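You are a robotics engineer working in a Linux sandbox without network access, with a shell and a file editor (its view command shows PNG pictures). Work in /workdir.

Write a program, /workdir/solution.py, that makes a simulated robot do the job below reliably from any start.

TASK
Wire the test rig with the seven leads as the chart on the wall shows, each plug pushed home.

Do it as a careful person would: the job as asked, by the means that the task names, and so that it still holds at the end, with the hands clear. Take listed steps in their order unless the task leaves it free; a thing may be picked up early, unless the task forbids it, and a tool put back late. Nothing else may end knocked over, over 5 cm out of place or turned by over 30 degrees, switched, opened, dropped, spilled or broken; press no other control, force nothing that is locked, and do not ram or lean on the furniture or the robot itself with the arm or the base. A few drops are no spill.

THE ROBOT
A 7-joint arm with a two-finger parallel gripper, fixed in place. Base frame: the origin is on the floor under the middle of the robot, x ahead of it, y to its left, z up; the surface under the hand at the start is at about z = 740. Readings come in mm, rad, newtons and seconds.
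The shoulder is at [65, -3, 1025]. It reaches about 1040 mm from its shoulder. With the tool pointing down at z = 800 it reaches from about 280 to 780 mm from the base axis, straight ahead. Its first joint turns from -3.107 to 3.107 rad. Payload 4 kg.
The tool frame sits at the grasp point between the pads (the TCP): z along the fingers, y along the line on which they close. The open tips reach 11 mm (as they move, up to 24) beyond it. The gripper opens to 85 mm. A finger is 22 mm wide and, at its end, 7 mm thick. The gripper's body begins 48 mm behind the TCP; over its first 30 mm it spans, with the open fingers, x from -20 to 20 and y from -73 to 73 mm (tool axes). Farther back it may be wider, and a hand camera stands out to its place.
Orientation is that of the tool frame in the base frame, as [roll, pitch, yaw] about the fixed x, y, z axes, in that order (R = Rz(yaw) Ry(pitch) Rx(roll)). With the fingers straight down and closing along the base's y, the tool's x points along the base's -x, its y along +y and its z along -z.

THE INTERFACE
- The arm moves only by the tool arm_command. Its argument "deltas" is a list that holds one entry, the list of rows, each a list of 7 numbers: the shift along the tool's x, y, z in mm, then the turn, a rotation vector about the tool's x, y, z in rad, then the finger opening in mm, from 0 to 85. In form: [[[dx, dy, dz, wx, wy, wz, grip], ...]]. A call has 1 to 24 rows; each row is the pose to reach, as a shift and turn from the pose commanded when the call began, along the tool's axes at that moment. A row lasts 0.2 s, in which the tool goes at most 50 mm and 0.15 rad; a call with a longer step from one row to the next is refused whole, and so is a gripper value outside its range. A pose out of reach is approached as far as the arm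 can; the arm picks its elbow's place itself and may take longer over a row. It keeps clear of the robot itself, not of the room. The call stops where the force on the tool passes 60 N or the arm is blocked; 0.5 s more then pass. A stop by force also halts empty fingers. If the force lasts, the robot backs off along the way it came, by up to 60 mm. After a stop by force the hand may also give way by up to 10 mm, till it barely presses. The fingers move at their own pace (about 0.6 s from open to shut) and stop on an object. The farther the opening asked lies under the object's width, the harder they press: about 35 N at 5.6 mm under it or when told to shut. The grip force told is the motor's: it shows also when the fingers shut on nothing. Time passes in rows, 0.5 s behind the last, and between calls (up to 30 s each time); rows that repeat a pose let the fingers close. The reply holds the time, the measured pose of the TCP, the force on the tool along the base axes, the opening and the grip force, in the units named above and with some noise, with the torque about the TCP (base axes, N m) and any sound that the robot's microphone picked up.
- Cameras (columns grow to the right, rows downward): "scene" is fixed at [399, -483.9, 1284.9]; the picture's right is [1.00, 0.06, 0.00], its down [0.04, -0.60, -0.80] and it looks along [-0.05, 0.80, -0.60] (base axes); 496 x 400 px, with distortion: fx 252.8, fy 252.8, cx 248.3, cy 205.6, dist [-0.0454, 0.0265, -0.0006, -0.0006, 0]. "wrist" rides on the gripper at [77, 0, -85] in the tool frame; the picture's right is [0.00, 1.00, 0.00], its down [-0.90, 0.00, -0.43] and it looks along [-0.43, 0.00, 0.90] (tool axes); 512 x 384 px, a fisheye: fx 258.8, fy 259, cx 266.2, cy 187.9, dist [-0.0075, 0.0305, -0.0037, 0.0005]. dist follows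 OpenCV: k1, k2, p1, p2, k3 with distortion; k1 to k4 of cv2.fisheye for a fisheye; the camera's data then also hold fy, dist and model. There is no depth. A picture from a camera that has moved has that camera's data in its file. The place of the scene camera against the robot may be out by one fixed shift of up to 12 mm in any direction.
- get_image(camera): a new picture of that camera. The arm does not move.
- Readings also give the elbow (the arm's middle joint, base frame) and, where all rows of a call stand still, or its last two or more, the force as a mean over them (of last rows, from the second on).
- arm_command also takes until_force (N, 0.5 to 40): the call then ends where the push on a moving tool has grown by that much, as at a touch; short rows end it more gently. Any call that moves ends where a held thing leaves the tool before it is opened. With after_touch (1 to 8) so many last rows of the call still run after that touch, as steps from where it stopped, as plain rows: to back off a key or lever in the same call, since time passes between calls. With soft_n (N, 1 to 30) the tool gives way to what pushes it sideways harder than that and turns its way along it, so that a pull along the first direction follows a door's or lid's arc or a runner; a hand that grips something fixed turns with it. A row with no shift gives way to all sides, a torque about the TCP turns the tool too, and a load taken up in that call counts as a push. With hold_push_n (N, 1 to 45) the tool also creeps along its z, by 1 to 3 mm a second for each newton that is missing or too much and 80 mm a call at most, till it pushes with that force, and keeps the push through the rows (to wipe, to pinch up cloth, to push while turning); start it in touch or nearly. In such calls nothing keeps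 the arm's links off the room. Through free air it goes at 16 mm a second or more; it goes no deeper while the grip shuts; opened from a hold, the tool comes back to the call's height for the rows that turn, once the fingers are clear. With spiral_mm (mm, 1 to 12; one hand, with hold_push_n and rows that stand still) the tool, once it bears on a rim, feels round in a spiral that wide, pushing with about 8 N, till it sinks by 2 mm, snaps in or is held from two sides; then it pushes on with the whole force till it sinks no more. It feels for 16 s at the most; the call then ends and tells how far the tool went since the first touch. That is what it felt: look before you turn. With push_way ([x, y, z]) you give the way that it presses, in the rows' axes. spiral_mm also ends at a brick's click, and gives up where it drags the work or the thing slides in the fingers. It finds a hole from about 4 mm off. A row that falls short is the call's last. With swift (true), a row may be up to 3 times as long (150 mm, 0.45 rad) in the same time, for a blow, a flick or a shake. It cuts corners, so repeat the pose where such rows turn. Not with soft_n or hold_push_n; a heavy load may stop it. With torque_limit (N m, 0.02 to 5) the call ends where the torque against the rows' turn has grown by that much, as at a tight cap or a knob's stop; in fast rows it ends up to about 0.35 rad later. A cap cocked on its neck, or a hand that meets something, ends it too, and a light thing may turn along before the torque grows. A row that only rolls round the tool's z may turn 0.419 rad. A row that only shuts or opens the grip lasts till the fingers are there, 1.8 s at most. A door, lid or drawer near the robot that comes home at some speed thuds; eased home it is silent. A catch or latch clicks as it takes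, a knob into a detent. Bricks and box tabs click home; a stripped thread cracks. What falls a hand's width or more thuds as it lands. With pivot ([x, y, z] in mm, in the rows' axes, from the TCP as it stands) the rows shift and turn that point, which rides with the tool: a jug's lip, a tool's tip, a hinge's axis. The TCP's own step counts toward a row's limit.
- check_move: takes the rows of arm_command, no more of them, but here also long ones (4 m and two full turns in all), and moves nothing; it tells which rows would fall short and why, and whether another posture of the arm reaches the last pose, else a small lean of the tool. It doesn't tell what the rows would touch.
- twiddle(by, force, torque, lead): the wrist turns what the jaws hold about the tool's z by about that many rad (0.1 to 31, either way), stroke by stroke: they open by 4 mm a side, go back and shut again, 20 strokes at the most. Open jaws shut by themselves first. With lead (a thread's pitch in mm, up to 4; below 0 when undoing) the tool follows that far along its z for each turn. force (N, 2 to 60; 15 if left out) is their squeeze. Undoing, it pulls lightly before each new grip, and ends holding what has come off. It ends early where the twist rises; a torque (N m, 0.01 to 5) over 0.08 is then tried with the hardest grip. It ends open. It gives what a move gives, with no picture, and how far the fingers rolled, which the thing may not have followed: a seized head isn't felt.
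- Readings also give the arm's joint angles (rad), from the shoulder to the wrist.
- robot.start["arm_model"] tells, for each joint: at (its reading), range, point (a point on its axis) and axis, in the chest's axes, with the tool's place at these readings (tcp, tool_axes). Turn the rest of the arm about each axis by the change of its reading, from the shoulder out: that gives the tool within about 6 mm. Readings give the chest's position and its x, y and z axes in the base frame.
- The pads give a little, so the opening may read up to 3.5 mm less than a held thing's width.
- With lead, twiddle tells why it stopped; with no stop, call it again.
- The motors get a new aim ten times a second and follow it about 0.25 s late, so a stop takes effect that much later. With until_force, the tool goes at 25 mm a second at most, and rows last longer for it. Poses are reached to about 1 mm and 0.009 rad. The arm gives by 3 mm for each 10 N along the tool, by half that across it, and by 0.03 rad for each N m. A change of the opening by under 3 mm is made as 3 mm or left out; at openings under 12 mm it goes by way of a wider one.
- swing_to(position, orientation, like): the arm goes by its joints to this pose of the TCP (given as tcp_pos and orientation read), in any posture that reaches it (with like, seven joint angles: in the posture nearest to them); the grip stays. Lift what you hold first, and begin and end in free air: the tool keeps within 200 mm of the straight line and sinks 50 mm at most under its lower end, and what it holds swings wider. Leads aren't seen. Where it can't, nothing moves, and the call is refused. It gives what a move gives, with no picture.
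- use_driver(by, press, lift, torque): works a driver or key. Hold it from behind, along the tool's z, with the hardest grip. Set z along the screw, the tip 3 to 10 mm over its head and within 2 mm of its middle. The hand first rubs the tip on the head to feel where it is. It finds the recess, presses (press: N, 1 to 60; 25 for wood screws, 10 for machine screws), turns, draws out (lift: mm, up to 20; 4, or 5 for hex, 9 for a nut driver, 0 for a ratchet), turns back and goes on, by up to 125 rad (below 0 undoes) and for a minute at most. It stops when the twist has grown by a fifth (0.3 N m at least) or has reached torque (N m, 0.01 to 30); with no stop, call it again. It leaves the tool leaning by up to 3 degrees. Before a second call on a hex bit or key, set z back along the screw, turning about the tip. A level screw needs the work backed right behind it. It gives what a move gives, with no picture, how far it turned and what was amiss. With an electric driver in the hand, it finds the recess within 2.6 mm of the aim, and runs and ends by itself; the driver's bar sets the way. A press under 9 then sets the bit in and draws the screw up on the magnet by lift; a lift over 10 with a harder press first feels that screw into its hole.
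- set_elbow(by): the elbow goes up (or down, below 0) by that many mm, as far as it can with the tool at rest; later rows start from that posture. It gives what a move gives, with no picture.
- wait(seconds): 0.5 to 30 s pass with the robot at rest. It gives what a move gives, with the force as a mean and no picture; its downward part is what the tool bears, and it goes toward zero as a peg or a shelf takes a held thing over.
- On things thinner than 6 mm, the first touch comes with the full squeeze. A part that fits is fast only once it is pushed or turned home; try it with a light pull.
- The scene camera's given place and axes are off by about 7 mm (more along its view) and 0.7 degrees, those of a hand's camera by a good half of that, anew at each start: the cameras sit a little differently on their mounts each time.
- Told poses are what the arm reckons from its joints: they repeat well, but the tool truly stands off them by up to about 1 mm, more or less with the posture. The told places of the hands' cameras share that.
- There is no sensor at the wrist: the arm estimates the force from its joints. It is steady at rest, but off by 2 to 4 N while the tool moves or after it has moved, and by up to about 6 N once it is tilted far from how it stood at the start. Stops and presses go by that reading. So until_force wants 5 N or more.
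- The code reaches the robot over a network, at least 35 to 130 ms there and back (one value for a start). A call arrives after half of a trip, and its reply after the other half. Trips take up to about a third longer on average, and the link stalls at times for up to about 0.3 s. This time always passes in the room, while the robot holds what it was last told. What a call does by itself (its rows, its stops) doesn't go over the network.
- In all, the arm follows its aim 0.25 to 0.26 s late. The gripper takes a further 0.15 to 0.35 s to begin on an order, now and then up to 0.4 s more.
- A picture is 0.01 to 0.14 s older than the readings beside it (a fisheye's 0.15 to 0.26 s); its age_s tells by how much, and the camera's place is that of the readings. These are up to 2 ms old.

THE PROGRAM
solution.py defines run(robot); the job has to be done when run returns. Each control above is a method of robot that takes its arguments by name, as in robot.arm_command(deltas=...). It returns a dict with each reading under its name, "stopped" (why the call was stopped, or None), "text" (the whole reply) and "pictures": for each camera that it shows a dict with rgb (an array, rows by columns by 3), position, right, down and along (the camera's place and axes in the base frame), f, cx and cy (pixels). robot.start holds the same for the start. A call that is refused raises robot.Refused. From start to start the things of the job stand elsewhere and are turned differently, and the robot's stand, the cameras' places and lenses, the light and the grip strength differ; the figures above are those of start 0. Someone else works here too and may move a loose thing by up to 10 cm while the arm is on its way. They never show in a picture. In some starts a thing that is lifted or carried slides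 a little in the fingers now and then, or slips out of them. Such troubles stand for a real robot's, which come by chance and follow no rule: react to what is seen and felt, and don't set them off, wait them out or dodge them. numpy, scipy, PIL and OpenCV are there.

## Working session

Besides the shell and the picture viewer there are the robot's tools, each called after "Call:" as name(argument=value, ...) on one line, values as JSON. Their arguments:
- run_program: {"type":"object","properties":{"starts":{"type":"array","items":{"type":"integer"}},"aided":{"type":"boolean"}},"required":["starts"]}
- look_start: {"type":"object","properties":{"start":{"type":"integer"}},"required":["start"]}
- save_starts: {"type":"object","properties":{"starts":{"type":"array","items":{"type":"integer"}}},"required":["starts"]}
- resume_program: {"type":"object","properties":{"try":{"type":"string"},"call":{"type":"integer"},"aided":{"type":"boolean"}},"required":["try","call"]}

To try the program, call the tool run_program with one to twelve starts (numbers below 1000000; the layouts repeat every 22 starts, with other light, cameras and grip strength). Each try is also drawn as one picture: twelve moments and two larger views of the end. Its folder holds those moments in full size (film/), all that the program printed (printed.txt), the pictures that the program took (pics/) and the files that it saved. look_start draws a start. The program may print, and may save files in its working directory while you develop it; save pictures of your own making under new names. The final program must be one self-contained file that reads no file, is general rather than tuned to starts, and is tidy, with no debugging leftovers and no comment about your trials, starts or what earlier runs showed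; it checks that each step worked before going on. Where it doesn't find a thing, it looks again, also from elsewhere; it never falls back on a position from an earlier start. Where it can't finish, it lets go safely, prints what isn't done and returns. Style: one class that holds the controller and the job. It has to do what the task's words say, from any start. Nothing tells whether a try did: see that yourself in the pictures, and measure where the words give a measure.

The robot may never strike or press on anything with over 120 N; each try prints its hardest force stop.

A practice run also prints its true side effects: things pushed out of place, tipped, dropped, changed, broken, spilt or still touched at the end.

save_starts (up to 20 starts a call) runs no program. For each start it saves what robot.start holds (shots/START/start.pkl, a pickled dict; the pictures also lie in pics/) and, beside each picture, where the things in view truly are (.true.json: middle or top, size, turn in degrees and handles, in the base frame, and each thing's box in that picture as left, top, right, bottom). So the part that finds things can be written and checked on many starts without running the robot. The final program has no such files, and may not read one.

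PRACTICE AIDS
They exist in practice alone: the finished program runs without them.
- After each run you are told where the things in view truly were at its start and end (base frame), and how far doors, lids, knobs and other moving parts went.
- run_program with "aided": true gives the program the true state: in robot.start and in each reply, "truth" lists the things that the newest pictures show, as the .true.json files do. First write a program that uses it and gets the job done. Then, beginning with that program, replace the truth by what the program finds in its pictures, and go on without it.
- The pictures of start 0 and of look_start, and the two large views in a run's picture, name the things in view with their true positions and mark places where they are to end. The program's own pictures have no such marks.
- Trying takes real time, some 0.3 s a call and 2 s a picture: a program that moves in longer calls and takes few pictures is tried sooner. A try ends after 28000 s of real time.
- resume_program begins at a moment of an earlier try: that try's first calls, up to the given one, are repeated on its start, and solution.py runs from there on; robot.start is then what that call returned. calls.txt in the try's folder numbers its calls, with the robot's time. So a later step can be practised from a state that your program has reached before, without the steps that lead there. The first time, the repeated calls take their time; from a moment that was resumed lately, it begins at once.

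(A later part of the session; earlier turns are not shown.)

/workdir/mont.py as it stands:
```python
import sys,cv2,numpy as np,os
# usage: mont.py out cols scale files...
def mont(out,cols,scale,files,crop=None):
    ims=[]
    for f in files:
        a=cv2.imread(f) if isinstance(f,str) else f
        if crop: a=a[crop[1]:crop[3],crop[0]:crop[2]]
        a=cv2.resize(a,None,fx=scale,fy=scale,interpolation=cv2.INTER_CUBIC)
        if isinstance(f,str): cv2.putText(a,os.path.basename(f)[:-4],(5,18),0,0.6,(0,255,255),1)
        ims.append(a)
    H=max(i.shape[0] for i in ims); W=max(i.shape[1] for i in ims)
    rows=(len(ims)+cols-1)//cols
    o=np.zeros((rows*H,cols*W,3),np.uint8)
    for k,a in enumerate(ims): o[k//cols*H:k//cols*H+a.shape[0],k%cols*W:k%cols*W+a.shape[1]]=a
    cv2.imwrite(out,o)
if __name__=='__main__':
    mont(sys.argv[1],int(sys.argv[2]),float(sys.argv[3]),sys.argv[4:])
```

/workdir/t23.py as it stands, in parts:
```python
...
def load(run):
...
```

Call:
run_program(starts=[133,134,135,136,137,139,140,141,142,143,147,154], aided=false)

```text
start 133: the program ran to its end; ended at 824 s after 413 calls; force stops 0; side effects: none; picture: runs/025_start133/film.png
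truly, at the start (base frame, mm): red power lead middle [112.0, 494.0, 743.0]; red power plug middle [206.0, 561.0, 746.0], turned -66.0 degrees; red power plug middle [225.0, 517.0, 746.0], turned -66.0 degrees; yellow network lead middle [213.0, 465.0, 743.0]; yellow network plug middle [311.0, 528.0, 747.0], turned -69.0 degrees; yellow network plug middle [328.0, 483.0, 747.0], turned -69.0 degrees; red power lead middle [394.0, 343.0, 743.0]; red power plug middle [421.0, 455.0, 746.0], turned -26.0 degrees; red power plug middle [465.0, 434.0, 746.0], turned -26.0 degrees; blue usb lead middle [392.0, 221.0, 743.0]; blue usb plug middle [444.0, 324.0, 746.0], turned -39.0 degrees; blue usb plug middle [481.0, 294.0, 746.0], turned -39.0 degrees; black video lead middle [508.0, 195.0, 743.0]; black video plug middle [552.0, 301.0, 746.0], turned -34.0 degrees; black video plug middle [592.0, 274.0, 746.0], turned -34.0 degrees; green audio lead middle [615.0, 132.0, 742.0]
truly, at the end (base frame, mm): red power lead middle [263.0, 531.0, 761.0]; red power plug middle [295.0, 652.0, 780.0], turned -45.0 degrees; red power plug middle [385.0, 562.0, 780.0], turned -45.0 degrees; yellow network lead middle [336.0, 472.0, 763.0]; yellow network plug middle [331.0, 618.0, 780.0], turned -45.0 degrees; yellow network plug middle [481.0, 469.0, 780.0], turned -45.0 degrees; red power lead middle [391.0, 403.0, 760.0]; red power plug middle [423.0, 524.0, 780.0], turned -45.0 degrees; red power plug middle [512.0, 435.0, 780.0], turned -45.0 degrees; blue usb lead middle [529.0, 268.0, 762.0]; blue usb plug middle [546.0, 400.0, 779.0], turned -45.0 degrees; blue usb plug middle [659.0, 287.0, 780.0], turned -45.0 degrees; black video lead middle [563.0, 235.0, 761.0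]; black video plug middle [581.0, 366.0, 780.0], turned -45.0 degrees; black video plug middle [693.0, 253.0, 780.0], turned -45.0 degrees; green audio lead middle [627.0, 183.0, 766.0]
All seven leads are plugged in.

start 134: the program ran to its end; ended at 793 s after 373 calls; force stops 0; side effects: none; picture: runs/025_start134/film.png
truly, at the start (base frame, mm): red power lead middle [366.0, 278.0, 743.0]; red power plug middle [478.0, 308.0, 746.0], turned -87.0 degrees; red power plug middle [480.0, 260.0, 746.0], turned -87.0 degrees; yellow network lead middle [307.0, 181.0, 743.0]; yellow network plug middle [423.0, 164.0, 747.0], turned -110.0 degrees; yellow network plug middle [406.0, 119.0, 747.0], turned -110.0 degrees; red power lead middle [424.0, -2.0, 743.0]; red power plug middle [513.0, 74.0, 746.0], turned -61.0 degrees; red power plug middle [534.0, 30.0, 746.0], turned -62.0 degrees; blue usb lead middle [359.0, -50.0, 744.0]; blue usb plug middle [474.0, -53.0, 746.0], turned -106.0 degrees; blue usb plug middle [463.0, -99.0, 746.0], turned -99.0 degrees; black video lead middle [390.0, -131.0, 743.0]; black video plug middle [502.0, -156.0, 746.0], turned -115.0 degrees; black video plug middle [483.0, -200.0, 746.0], turned -115.0 degrees; green audio lead middle [310.0, -261.0, 742.0]
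truly, at the end (base frame, mm): red power lead middle [461.0, 239.0, 760.0]; red power plug middle [570.0, 302.0, 780.0], turned -90.0 degrees; red power plug middle [570.0, 175.0, 780.0], turned -90.0 degrees; yellow network lead middle [471.0, 147.0, 765.0]; yellow network plug middle [571.0, 253.0, 780.0], turned -90.0 degrees; yellow network plug middle [571.0, 42.0, 780.0], turned -90.0 degrees; red power lead middle [461.0, 58.0, 760.0]; red power plug middle [570.0, 122.0, 780.0], turned -90.0 degrees; red power plug middle [569.0, -5.0, 779.0], turned -90.0 degrees; blue usb lead middle [464.0, -133.0, 762.0]; blue usb plug middle [569.0, -53.0, 780.0], turned -89.0 degrees; blue usb plug middle [570.0, -213.0, 780.0], turned -90.0 degrees; black video lead middle [464.0, -181.0, 762.0]; black video plug middle [569.0, -102.0, 780.0], turned -90.0 degrees; black video plug middle [570.0, -261.0, 780.0], turned -90.0 degrees; green audio lead middle [473.0, -264.0, 767.0]
All seven leads are plugged in.

start 135: the program ran to its end; ended at 868 s after 426 calls; force stops 0; side effects: none; picture: runs/025_start135/film.png
truly, at the start (base frame, mm): red power lead middle [143.0, 554.0, 743.0]; red power plug middle [246.0, 608.0, 746.0], turned -74.0 degrees; red power plug middle [259.0, 562.0, 746.0], turned -74.0 degrees; yellow network lead middle [218.0, 350.0, 743.0]; yellow network plug middle [296.0, 437.0, 747.0], turned -54.0 degrees; yellow network plug middle [324.0, 399.0, 747.0], turned -54.0 degrees; red power lead middle [317.0, 347.0, 743.0]; red power plug middle [415.0, 414.0, 746.0], turned -77.0 degrees; red power plug middle [426.0, 367.0, 746.0], turned -77.0 degrees; blue usb lead middle [376.0, 250.0, 743.0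]; blue usb plug middle [477.0, 307.0, 746.0], turned -73.0 degrees; blue usb plug middle [491.0, 261.0, 746.0], turned -73.0 degrees; black video lead middle [511.0, 224.0, 744.0]; black video plug middle [597.0, 305.0, 746.0], turned -67.0 degrees; black video plug middle [615.0, 261.0, 746.0], turned -67.0 degrees; green audio lead middle [463.0, 117.0, 742.0]
truly, at the end (base frame, mm): red power lead middle [263.0, 531.0, 760.0]; red power plug middle [385.0, 562.0, 780.0], turned -45.0 degrees; yellow network lead middle [335.0, 472.0, 765.0]; yellow network plug middle [331.0, 618.0, 780.0], turned -45.0 degrees; yellow network plug middle [481.0, 469.0, 780.0], turned -45.0 degrees; red power lead middle [398.0, 397.0, 761.0]; red power plug middle [423.0, 524.0, 780.0], turned -45.0 degrees; red power plug middle [512.0, 435.0, 780.0], turned -45.0 degrees; blue usb lead middle [529.0, 269.0, 762.0]; blue usb plug middle [546.0, 400.0, 780.0], turned -45.0 degrees; blue usb plug middle [659.0, 287.0, 780.0], turned -46.0 degrees; black video lead middle [591.0, 220.0, 762.0]; black video plug middle [581.0, 366.0, 780.0], turned -44.0 degrees; black video plug middle [693.0, 253.0, 780.0], turned -44.0 degrees; green audio lead middle [622.0, 190.0, 765.0]; green audio plug middle [617.0, 334.0, 780.0], turned -45.0 degrees
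All seven leads are plugged in.

start 136: the program ran to its end; ended at 936 s after 456 calls; force stops 0; side effects: none; picture: runs/025_start136/film.png
truly, at the start (base frame, mm): red power lead middle [395.0, 413.0, 743.0]; red power plug middle [510.0, 429.0, 746.0], turned -93.0 degrees; red power plug middle [507.0, 381.0, 746.0], turned -93.0 degrees; yellow network lead middle [407.0, 329.0, 744.0]; yellow network plug middle [516.0, 285.0, 747.0], turned -125.0 degrees; yellow network plug middle [488.0, 245.0, 747.0], turned -124.0 degrees; red power lead middle [374.0, 123.0, 744.0]; red power plug middle [477.0, 192.0, 746.0], turned -69.0 degrees; red power plug middle [481.0, 137.0, 746.0], turned -62.0 degrees; blue usb lead middle [342.0, 94.0, 744.0]; blue usb plug middle [454.0, 63.0, 746.0], turned -118.0 degrees; blue usb plug middle [431.0, 20.0, 746.0], turned -118.0 degrees; black video lead middle [403.0, -70.0, 743.0]; black video plug middle [510.0, -27.0, 746.0], turned -80.0 degrees; black video plug middle [519.0, -74.0, 746.0], turned -80.0 degrees; green audio lead middle [410.0, -154.0, 742.0]
truly, at the end (base frame, mm): red power lead middle [461.0, 339.0, 760.0]; red power plug middle [570.0, 402.0, 780.0], turned -90.0 degrees; red power plug middle [570.0, 275.0, 780.0], turned -90.0 degrees; yellow network lead middle [470.0, 246.0, 765.0]; yellow network plug middle [571.0, 353.0, 780.0], turned -88.0 degrees; yellow network plug middle [571.0, 142.0, 780.0], turned -90.0 degrees; red power lead middle [466.0, 137.0, 761.0]; red power plug middle [570.0, 222.0, 780.0], turned -90.0 degrees; red power plug middle [569.0, 95.0, 780.0], turned -90.0 degrees; blue usb lead middle [472.0, -4.0, 768.0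]; blue usb plug middle [569.0, 48.0, 780.0], turned -90.0 degrees; blue usb plug middle [569.0, -113.0, 780.0], turned -90.0 degrees; black video lead middle [464.0, -81.0, 762.0]; black video plug middle [569.0, -2.0, 780.0], turned -89.0 degrees; black video plug middle [570.0, -161.0, 780.0], turned -90.0 degrees; green audio lead middle [473.0, -164.0, 767.0]
All seven leads are plugged in.

start 137: the program ran to its end; ended at 772 s after 384 calls; force stops 0; side effects: none; picture: runs/025_start137/film.png
truly, at the start (base frame, mm): red power lead middle [74.0, 536.0, 743.0]; red power plug middle [158.0, 615.0, 746.0], turned -59.0 degrees; red power plug middle [183.0, 573.0, 746.0], turned -59.0 degrees; yellow network lead middle [209.0, 479.0, 743.0]; yellow network plug middle [281.0, 577.0, 747.0], turned -45.0 degrees; yellow network plug middle [307.0, 533.0, 747.0], turned -45.0 degrees; red power lead middle [236.0, 394.0, 743.0]; red power plug middle [316.0, 473.0, 746.0], turned -57.0 degrees; red power plug middle [341.0, 445.0, 746.0], turned -56.0 degrees; blue usb lead middle [362.0, 276.0, 743.0]; blue usb plug middle [408.0, 381.0, 746.0], turned -35.0 degrees; blue usb plug middle [437.0, 360.0, 746.0], turned -29.0 degrees; black video lead middle [422.0, 268.0, 745.0]; black video plug middle [517.0, 339.0, 746.0], turned -62.0 degrees; black video plug middle [531.0, 292.0, 746.0], turned -63.0 degrees; green audio lead middle [564.0, 183.0, 742.0]
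truly, at the end (base frame, mm): red power lead middle [191.0, 603.0, 761.0]; red power plug middle [225.0, 722.0, 780.0], turned -45.0 degrees; red power plug middle [314.0, 633.0, 780.0], turned -45.0 degrees; yellow network lead middle [265.0, 544.0, 761.0]; yellow network plug middle [261.0, 689.0, 780.0], turned -45.0 degrees; yellow network plug middle [410.0, 540.0, 780.0], turned -45.0 degrees; red power lead middle [319.0, 474.0, 761.0]; red power plug middle [352.0, 595.0, 780.0], turned -45.0 degrees; red power plug middle [442.0, 505.0, 780.0], turned -45.0 degrees; blue usb lead middle [458.0, 340.0, 762.0]; blue usb plug middle [475.0, 471.0, 780.0], turned -45.0 degrees; blue usb plug middle [589.0, 358.0, 780.0], turned -45.0 degrees; black video lead middle [492.0, 306.0, 762.0]; black video plug middle [510.0, 436.0, 780.0], turned -45.0 degrees; black video plug middle [622.0, 324.0, 780.0], turned -45.0 degrees; green audio lead middle [556.0, 254.0, 768.0]
All seven leads are plugged in.

start 139: the program ran to its end; ended at 789 s after 372 calls; force stops 0; side effects: none; picture: runs/025_start139/film.png
truly, at the start (base frame, mm): red power lead middle [453.0, 166.0, 745.0]; red power plug middle [541.0, 239.0, 746.0], turned -64.0 degrees; red power plug middle [562.0, 196.0, 746.0], turned -64.0 degrees; yellow network lead middle [359.0, 223.0, 743.0]; yellow network plug middle [471.0, 190.0, 747.0], turned -118.0 degrees; yellow network plug middle [449.0, 148.0, 747.0], turned -118.0 degrees; red power lead middle [426.0, -11.0, 748.0]; red power plug middle [528.0, 46.0, 746.0], turned -82.0 degrees; red power plug middle [534.0, -2.0, 746.0], turned -82.0 degrees; blue usb lead middle [360.0, 36.0, 743.0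]; blue usb plug middle [465.0, -11.0, 746.0], turned -126.0 degrees; blue usb plug middle [437.0, -49.0, 746.0], turned -126.0 degrees; black video lead middle [393.0, -211.0, 743.0]; black video plug middle [496.0, -162.0, 746.0], turned -76.0 degrees; black video plug middle [510.0, -207.0, 746.0], turned -76.0 degrees; green audio lead middle [367.0, -282.0, 742.0]
truly, at the end (base frame, mm): red power lead middle [461.0, 237.0, 762.0]; red power plug middle [570.0, 302.0, 780.0], turned -90.0 degrees; red power plug middle [570.0, 175.0, 780.0], turned -90.0 degrees; yellow network lead middle [471.0, 147.0, 762.0]; yellow network plug middle [571.0, 253.0, 780.0], turned -90.0 degrees; yellow network plug middle [571.0, 42.0, 780.0], turned -90.0 degrees; red power lead middle [476.0, 21.0, 764.0]; red power plug middle [570.0, 122.0, 780.0], turned -90.0 degrees; red power plug middle [570.0, -5.0, 780.0], turned -90.0 degrees; blue usb lead middle [466.0, -120.0, 760.0]; blue usb plug middle [569.0, -53.0, 780.0], turned -90.0 degrees; blue usb plug middle [570.0, -213.0, 780.0], turned -90.0 degrees; black video lead middle [464.0, -181.0, 762.0]; black video plug middle [569.0, -102.0, 780.0], turned -90.0 degrees; black video plug middle [569.0, -261.0, 780.0], turned -91.0 degrees; green audio lead middle [473.0, -264.0, 767.0]
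All seven leads are plugged in.

start 140: the program ran to its end; ended at 809 s after 370 calls; force stops 0; side effects: none; picture: runs/025_start140/film.png
truly, at the start (base frame, mm): red power lead middle [415.0, 292.0, 743.0]; red power plug middle [527.0, 322.0, 746.0], turned -87.0 degrees; red power plug middle [529.0, 274.0, 746.0], turned -87.0 degrees; yellow network lead middle [366.0, 169.0, 745.0]; yellow network plug middle [462.0, 233.0, 747.0], turned -69.0 degrees; yellow network plug middle [477.0, 203.0, 747.0], turned -62.0 degrees; red power lead middle [356.0, 125.0, 743.0]; red power plug middle [467.0, 121.0, 746.0], turned -103.0 degrees; red power plug middle [469.0, 90.0, 746.0], turned -100.0 degrees; blue usb lead middle [371.0, -60.0, 743.0]; blue usb plug middle [475.0, -9.0, 746.0], turned -76.0 degrees; blue usb plug middle [487.0, -55.0, 746.0], turned -76.0 degrees; black video lead middle [427.0, -144.0, 743.0]; black video plug middle [540.0, -121.0, 746.0], turned -90.0 degrees; black video plug middle [539.0, -169.0, 746.0], turned -90.0 degrees; green audio lead middle [439.0, -276.0, 742.0]
truly, at the end (base frame, mm): red power lead middle [461.0, 290.0, 760.0]; red power plug middle [570.0, 352.0, 780.0], turned -90.0 degrees; red power plug middle [570.0, 225.0, 780.0], turned -90.0 degrees; yellow network lead middle [471.0, 197.0, 765.0]; yellow network plug middle [571.0, 303.0, 780.0], turned -90.0 degrees; yellow network plug middle [571.0, 92.0, 780.0], turned -90.0 degrees; red power lead middle [461.0, 110.0, 760.0]; red power plug middle [570.0, 172.0, 780.0], turned -90.0 degrees; red power plug middle [570.0, 45.0, 780.0], turned -90.0 degrees; blue usb lead middle [464.0, -83.0, 762.0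]; blue usb plug middle [569.0, -3.0, 780.0], turned -90.0 degrees; blue usb plug middle [569.0, -163.0, 780.0], turned -91.0 degrees; black video lead middle [464.0, -133.0, 761.0]; black video plug middle [569.0, -52.0, 780.0], turned -89.0 degrees; black video plug middle [569.0, -211.0, 780.0], turned -90.0 degrees; green audio lead middle [475.0, -207.0, 768.0]
All seven leads are plugged in.

start 141: the program ran to its end; ended at 800 s after 391 calls; force stops 0; side effects: none; picture: runs/025_start141/film.png
truly, at the start (base frame, mm): red power lead middle [344.0, 337.0, 743.0]; red power plug middle [459.0, 323.0, 746.0], turned -109.0 degrees; red power plug middle [443.0, 278.0, 746.0], turned -109.0 degrees; yellow network lead middle [488.0, 241.0, 744.0]; yellow network plug middle [608.0, 249.0, 747.0], turned -113.0 degrees; yellow network plug middle [589.0, 205.0, 747.0], turned -113.0 degrees; red power lead middle [486.0, 170.0, 743.0]; red power plug middle [599.0, 142.0, 746.0], turned -116.0 degrees; red power plug middle [578.0, 99.0, 746.0], turned -116.0 degrees; blue usb lead middle [380.0, -10.0, 743.0]; blue usb plug middle [489.0, 28.0, 746.0], turned -83.0 degrees; blue usb plug middle [495.0, -20.0, 746.0], turned -83.0 degrees; black video lead middle [490.0, -157.0, 743.0]; black video plug middle [587.0, -96.0, 746.0], turned -70.0 degrees; black video plug middle [604.0, -141.0, 746.0], turned -70.0 degrees; green audio lead middle [486.0, -312.0, 742.0]
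truly, at the end (base frame, mm): red power lead middle [511.0, 289.0, 761.0]; red power plug middle [620.0, 225.0, 780.0], turned -90.0 degrees; yellow network lead middle [525.0, 182.0, 762.0]; yellow network plug middle [621.0, 303.0, 780.0], turned -89.0 degrees; yellow network plug middle [621.0, 92.0, 780.0], turned -90.0 degrees; red power lead middle [517.0, 133.0, 762.0]; red power plug middle [620.0, 172.0, 780.0], turned -90.0 degrees; red power plug middle [620.0, 45.0, 780.0], turned -90.0 degrees; blue usb lead middle [514.0, -84.0, 763.0]; blue usb plug middle [619.0, -3.0, 780.0], turned -90.0 degrees; blue usb plug middle [620.0, -163.0, 780.0], turned -90.0 degrees; black video lead middle [514.0, -131.0, 762.0]; black video plug middle [619.0, -52.0, 780.0], turned -90.0 degrees; black video plug middle [619.0, -211.0, 780.0], turned -91.0 degrees; green audio lead middle [526.0, -213.0, 767.0]; green audio plug middle [622.0, -100.0, 780.0], turned -90.0 degrees
All seven leads are plugged in.

start 142: the program ran to its end; ended at 724 s after 355 calls; force stops 0; side effects: none; picture: runs/025_start142/film.png
truly, at the start (base frame, mm): red power lead middle [98.0, 531.0, 743.0]; red power plug middle [164.0, 626.0, 746.0], turned -47.0 degrees; red power plug middle [197.0, 591.0, 746.0], turned -47.0 degrees; yellow network lead middle [246.0, 511.0, 743.0]; yellow network plug middle [315.0, 605.0, 747.0], turned -48.0 degrees; yellow network plug middle [347.0, 569.0, 747.0], turned -48.0 degrees; red power lead middle [347.0, 387.0, 743.0]; red power plug middle [379.0, 499.0, 746.0], turned -28.0 degrees; red power plug middle [421.0, 476.0, 746.0], turned -28.0 degrees; blue usb lead middle [429.0, 313.0, 743.0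]; blue usb plug middle [444.0, 427.0, 746.0], turned -21.0 degrees; blue usb plug middle [490.0, 412.0, 746.0], turned -20.0 degrees; black video lead middle [434.0, 245.0, 744.0]; black video plug middle [537.0, 298.0, 746.0], turned -74.0 degrees; black video plug middle [547.0, 256.0, 746.0], turned -72.0 degrees; green audio lead middle [536.0, 97.0, 742.0]
truly, at the end (base frame, mm): red power lead middle [228.0, 566.0, 761.0]; red power plug middle [260.0, 687.0, 780.0], turned -45.0 degrees; red power plug middle [350.0, 597.0, 780.0], turned -45.0 degrees; yellow network lead middle [300.0, 507.0, 766.0]; yellow network plug middle [296.0, 653.0, 780.0], turned -44.0 degrees; yellow network plug middle [445.0, 505.0, 780.0], turned -46.0 degrees; red power lead middle [355.0, 438.0, 761.0]; red power plug middle [387.0, 560.0, 780.0], turned -45.0 degrees; red power plug middle [477.0, 470.0, 780.0], turned -45.0 degrees; blue usb lead middle [492.0, 305.0, 762.0]; blue usb plug middle [511.0, 436.0, 780.0], turned -45.0 degrees; blue usb plug middle [624.0, 323.0, 780.0], turned -46.0 degrees; black video lead middle [527.0, 270.0, 762.0]; black video plug middle [546.0, 401.0, 780.0], turned -44.0 degrees; black video plug middle [657.0, 289.0, 780.0], turned -46.0 degrees; green audio lead middle [593.0, 218.0, 768.0]
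All seven leads are plugged in.

start 143: the program ran to its end; ended at 765 s after 379 calls; force stops 0; side effects: none; picture: runs/025_start143/film.png
truly, at the start (base frame, mm): red power lead middle [119.0, 553.0, 743.0]; red power plug middle [167.0, 659.0, 746.0], turned -38.0 degrees; red power plug middle [204.0, 630.0, 746.0], turned -38.0 degrees; yellow network lead middle [132.0, 505.0, 745.0]; yellow network plug middle [243.0, 531.0, 747.0], turned -86.0 degrees; yellow network plug middle [246.0, 509.0, 747.0], turned -78.0 degrees; red power lead middle [304.0, 428.0, 743.0]; red power plug middle [354.0, 513.0, 746.0], turned -17.0 degrees; red power plug middle [400.0, 499.0, 746.0], turned -17.0 degrees; blue usb lead middle [291.0, 351.0, 743.0]; blue usb plug middle [364.0, 441.0, 746.0], turned -52.0 degrees; blue usb plug middle [394.0, 403.0, 746.0], turned -52.0 degrees; black video lead middle [386.0, 309.0, 743.0]; black video plug middle [486.0, 366.0, 746.0], turned -72.0 degrees; black video plug middle [501.0, 321.0, 746.0], turned -72.0 degrees; green audio lead middle [468.0, 139.0, 742.0]
truly, at the end (base frame, mm): red power lead middle [192.0, 601.0, 760.0]; red power plug middle [225.0, 722.0, 780.0], turned -45.0 degrees; red power plug middle [314.0, 633.0, 780.0], turned -45.0 degrees; yellow network lead middle [264.0, 543.0, 764.0]; yellow network plug middle [260.0, 689.0, 780.0], turned -45.0 degrees; yellow network plug middle [410.0, 540.0, 780.0], turned -45.0 degrees; red power lead middle [308.0, 496.0, 761.0]; red power plug middle [352.0, 595.0, 780.0], turned -45.0 degrees; red power plug middle [442.0, 505.0, 780.0], turned -45.0 degrees; blue usb lead middle [458.0, 340.0, 763.0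]; blue usb plug middle [476.0, 471.0, 781.0], turned -45.0 degrees; blue usb plug middle [589.0, 358.0, 780.0], turned -45.0 degrees; black video lead middle [492.0, 306.0, 762.0]; black video plug middle [510.0, 436.0, 780.0], turned -45.0 degrees; black video plug middle [623.0, 324.0, 780.0], turned -45.0 degrees; green audio lead middle [557.0, 253.0, 767.0]
All seven leads are plugged in.

start 147: the program ran to its end; ended at 1009 s after 488 calls; force stops 0; side effects: none; picture: runs/025_start147/film.png
truly, at the start (base frame, mm): red power lead middle [328.0, 171.0, 743.0]; red power plug middle [429.0, 227.0, 746.0], turned -73.0 degrees; red power plug middle [443.0, 182.0, 746.0], turned -73.0 degrees; yellow network lead middle [382.0, 102.0, 743.0]; yellow network plug middle [492.0, 139.0, 747.0], turned -83.0 degrees; yellow network plug middle [498.0, 91.0, 747.0], turned -83.0 degrees; red power lead middle [411.0, -31.0, 743.0]; red power plug middle [521.0, 6.0, 746.0], turned -83.0 degrees; red power plug middle [527.0, -42.0, 746.0], turned -83.0 degrees; blue usb lead middle [429.0, -157.0, 743.0]; blue usb plug middle [520.0, -86.0, 746.0], turned -64.0 degrees; blue usb plug middle [541.0, -130.0, 746.0], turned -64.0 degrees; black video lead middle [438.0, -228.0, 743.0]; black video plug middle [543.0, -180.0, 746.0], turned -77.0 degrees; black video plug middle [554.0, -227.0, 746.0], turned -77.0 degrees; green audio lead middle [426.0, -346.0, 742.0]
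truly, at the end (base frame, mm): red power lead middle [461.0, 190.0, 761.0]; red power plug middle [570.0, 125.0, 780.0], turned -90.0 degrees; yellow network lead middle [471.0, 97.0, 766.0]; yellow network plug middle [571.0, 203.0, 780.0], turned -90.0 degrees; yellow network plug middle [571.0, -8.0, 780.0], turned -90.0 degrees; red power lead middle [461.0, 9.0, 761.0]; red power plug middle [570.0, 72.0, 780.0], turned -90.0 degrees; red power plug middle [570.0, -55.0, 780.0], turned -90.0 degrees; blue usb lead middle [468.0, -203.0, 765.0]; blue usb plug middle [569.0, -103.0, 780.0], turned -90.0 degrees; blue usb plug middle [569.0, -263.0, 780.0], turned -90.0 degrees; black video lead middle [464.0, -227.0, 762.0]; black video plug middle [570.0, -152.0, 780.0], turned -90.0 degrees; black video plug middle [569.0, -311.0, 780.0], turned -91.0 degrees; green audio lead middle [473.0, -313.0, 767.0]; green audio plug middle [572.0, -200.0, 780.0], turned -90.0 degrees
All seven leads are plugged in.

start 154: the program ran to its end; ended at 955 s after 462 calls; force stops 0; side effects: none; picture: runs/025_start154/film.png
truly, at the start (base frame, mm): red power lead middle [156.0, 491.0, 743.0]; red power plug middle [207.0, 598.0, 746.0], turned -38.0 degrees; red power plug middle [244.0, 564.0, 747.0], turned -36.0 degrees; yellow network lead middle [245.0, 503.0, 744.0]; yellow network plug middle [341.0, 569.0, 747.0], turned -67.0 degrees; yellow network plug middle [359.0, 525.0, 747.0], turned -67.0 degrees; red power lead middle [344.0, 332.0, 744.0]; red power plug middle [403.0, 434.0, 746.0], turned -38.0 degrees; red power plug middle [429.0, 405.0, 746.0], turned -39.0 degrees; blue usb lead middle [364.0, 279.0,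 744.0]; blue usb plug middle [461.0, 341.0, 746.0], turned -66.0 degrees; blue usb plug middle [477.0, 298.0, 746.0], turned -71.0 degrees; black video lead middle [524.0, 197.0, 743.0]; black video plug middle [576.0, 300.0, 746.0], turned -38.0 degrees; black video plug middle [614.0, 270.0, 746.0], turned -38.0 degrees; green audio lead middle [613.0, 134.0, 742.0]
truly, at the end (base frame, mm): red power lead middle [272.0, 524.0, 761.0]; red power plug middle [295.0, 652.0, 780.0], turned -45.0 degrees; red power plug middle [385.0, 562.0, 780.0], turned -45.0 degrees; yellow network lead middle [336.0, 472.0, 762.0]; yellow network plug middle [331.0, 618.0, 780.0], turned -44.0 degrees; yellow network plug middle [480.0, 469.0, 780.0], turned -46.0 degrees; red power lead middle [408.0, 392.0, 761.0]; red power plug middle [423.0, 524.0, 780.0], turned -45.0 degrees; red power plug middle [512.0, 435.0, 780.0], turned -45.0 degrees; blue usb lead middle [513.0, 297.0, 767.0]; blue usb plug middle [546.0, 400.0, 780.0], turned -45.0 degrees; blue usb plug middle [659.0, 287.0, 780.0], turned -46.0 degrees; black video lead middle [562.0, 236.0, 761.0]; black video plug middle [581.0, 366.0, 780.0], turned -45.0 degrees; black video plug middle [693.0, 253.0, 780.0], turned -45.0 degrees; green audio lead middle [625.0, 185.0, 765.0]
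All seven leads are plugged in.
```

```bash
cd /workdir && cat runs/025_*/printed.txt | sort | uniq -c && cat > ends3.py <<'E'
import sys,glob,json,os,numpy as np,cv2
from mont import mont
rows=[];charts=[]
for run in sys.argv[2:]:
    J=sorted(glob.glob(run+'/pics/*_wrist.json'),key=lambda f:int(os.path.basename(f).split('_')[0]))
    C=[json.load(open(j)) for j in J]
    insp=[(j,c) for j,c in zip(J,C) if abs(c['position'][2]-990)<3 and c['along'][2]<-0.99]
    keep=insp[-6:]
    last=J.index(keep[-1][0]); 
    keep.sort(key=lambda jc:np.dot(jc[1]['position'],jc[1]['right']))
    print(run[5:],'inspection pictures',len(insp),'pictures after the last',len(J)-1-last)
    strip=np.hstack([cv2.imread(j[:-4]+'png')[98:182,180:352] for j,c in keep])
    strip=cv2.resize((255*(strip/255.)**0.75).astype(np.uint8),None,fx=1.85,fy=1.85,interpolation=cv2.INTER_CUBIC)
    cv2.putText(strip,run[-3:],(3,150),0,0.6,(0,0,255),2); rows.append(strip)
    j=[j for j,c in zip(J,C) if c['position'][2]>1135 and c['along'][2]>-0.8][-1]
    im=cv2.imread(j[:-4]+'png')[0:230,40:490].copy(); cv2.putText(im,run[-3:],(3,18),0,0.6,(0,0,255),2); charts.append(im)
cv2.imwrite('v/a.png',np.vstack(rows[:6])); cv2.imwrite('v/b.png',np.vstack(rows[6:])); mont('v/c.png',3,1.1,charts)
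E
python3 ends3.py x runs/025_start*
```

```text
     12 All seven leads are plugged in.
025_start133 inspection pictures 12 pictures after the last 1
025_start134 inspection pictures 6 pictures after the last 1
025_start135 inspection pictures 12 pictures after the last 1
025_start136 inspection pictures 12 pictures after the last 1
025_start137 inspection pictures 6 pictures after the last 1
025_start139 inspection pictures 6 pictures after the last 1
025_start140 inspection pictures 6 pictures after the last 1
025_start141 inspection pictures 16 pictures after the last 1
025_start142 inspection pictures 6 pictures after the last 1
025_start143 inspection pictures 6 pictures after the last 1
025_start147 inspection pictures 14 pictures after the last 1
025_start154 inspection pictures 6 pictures after the last 1
```

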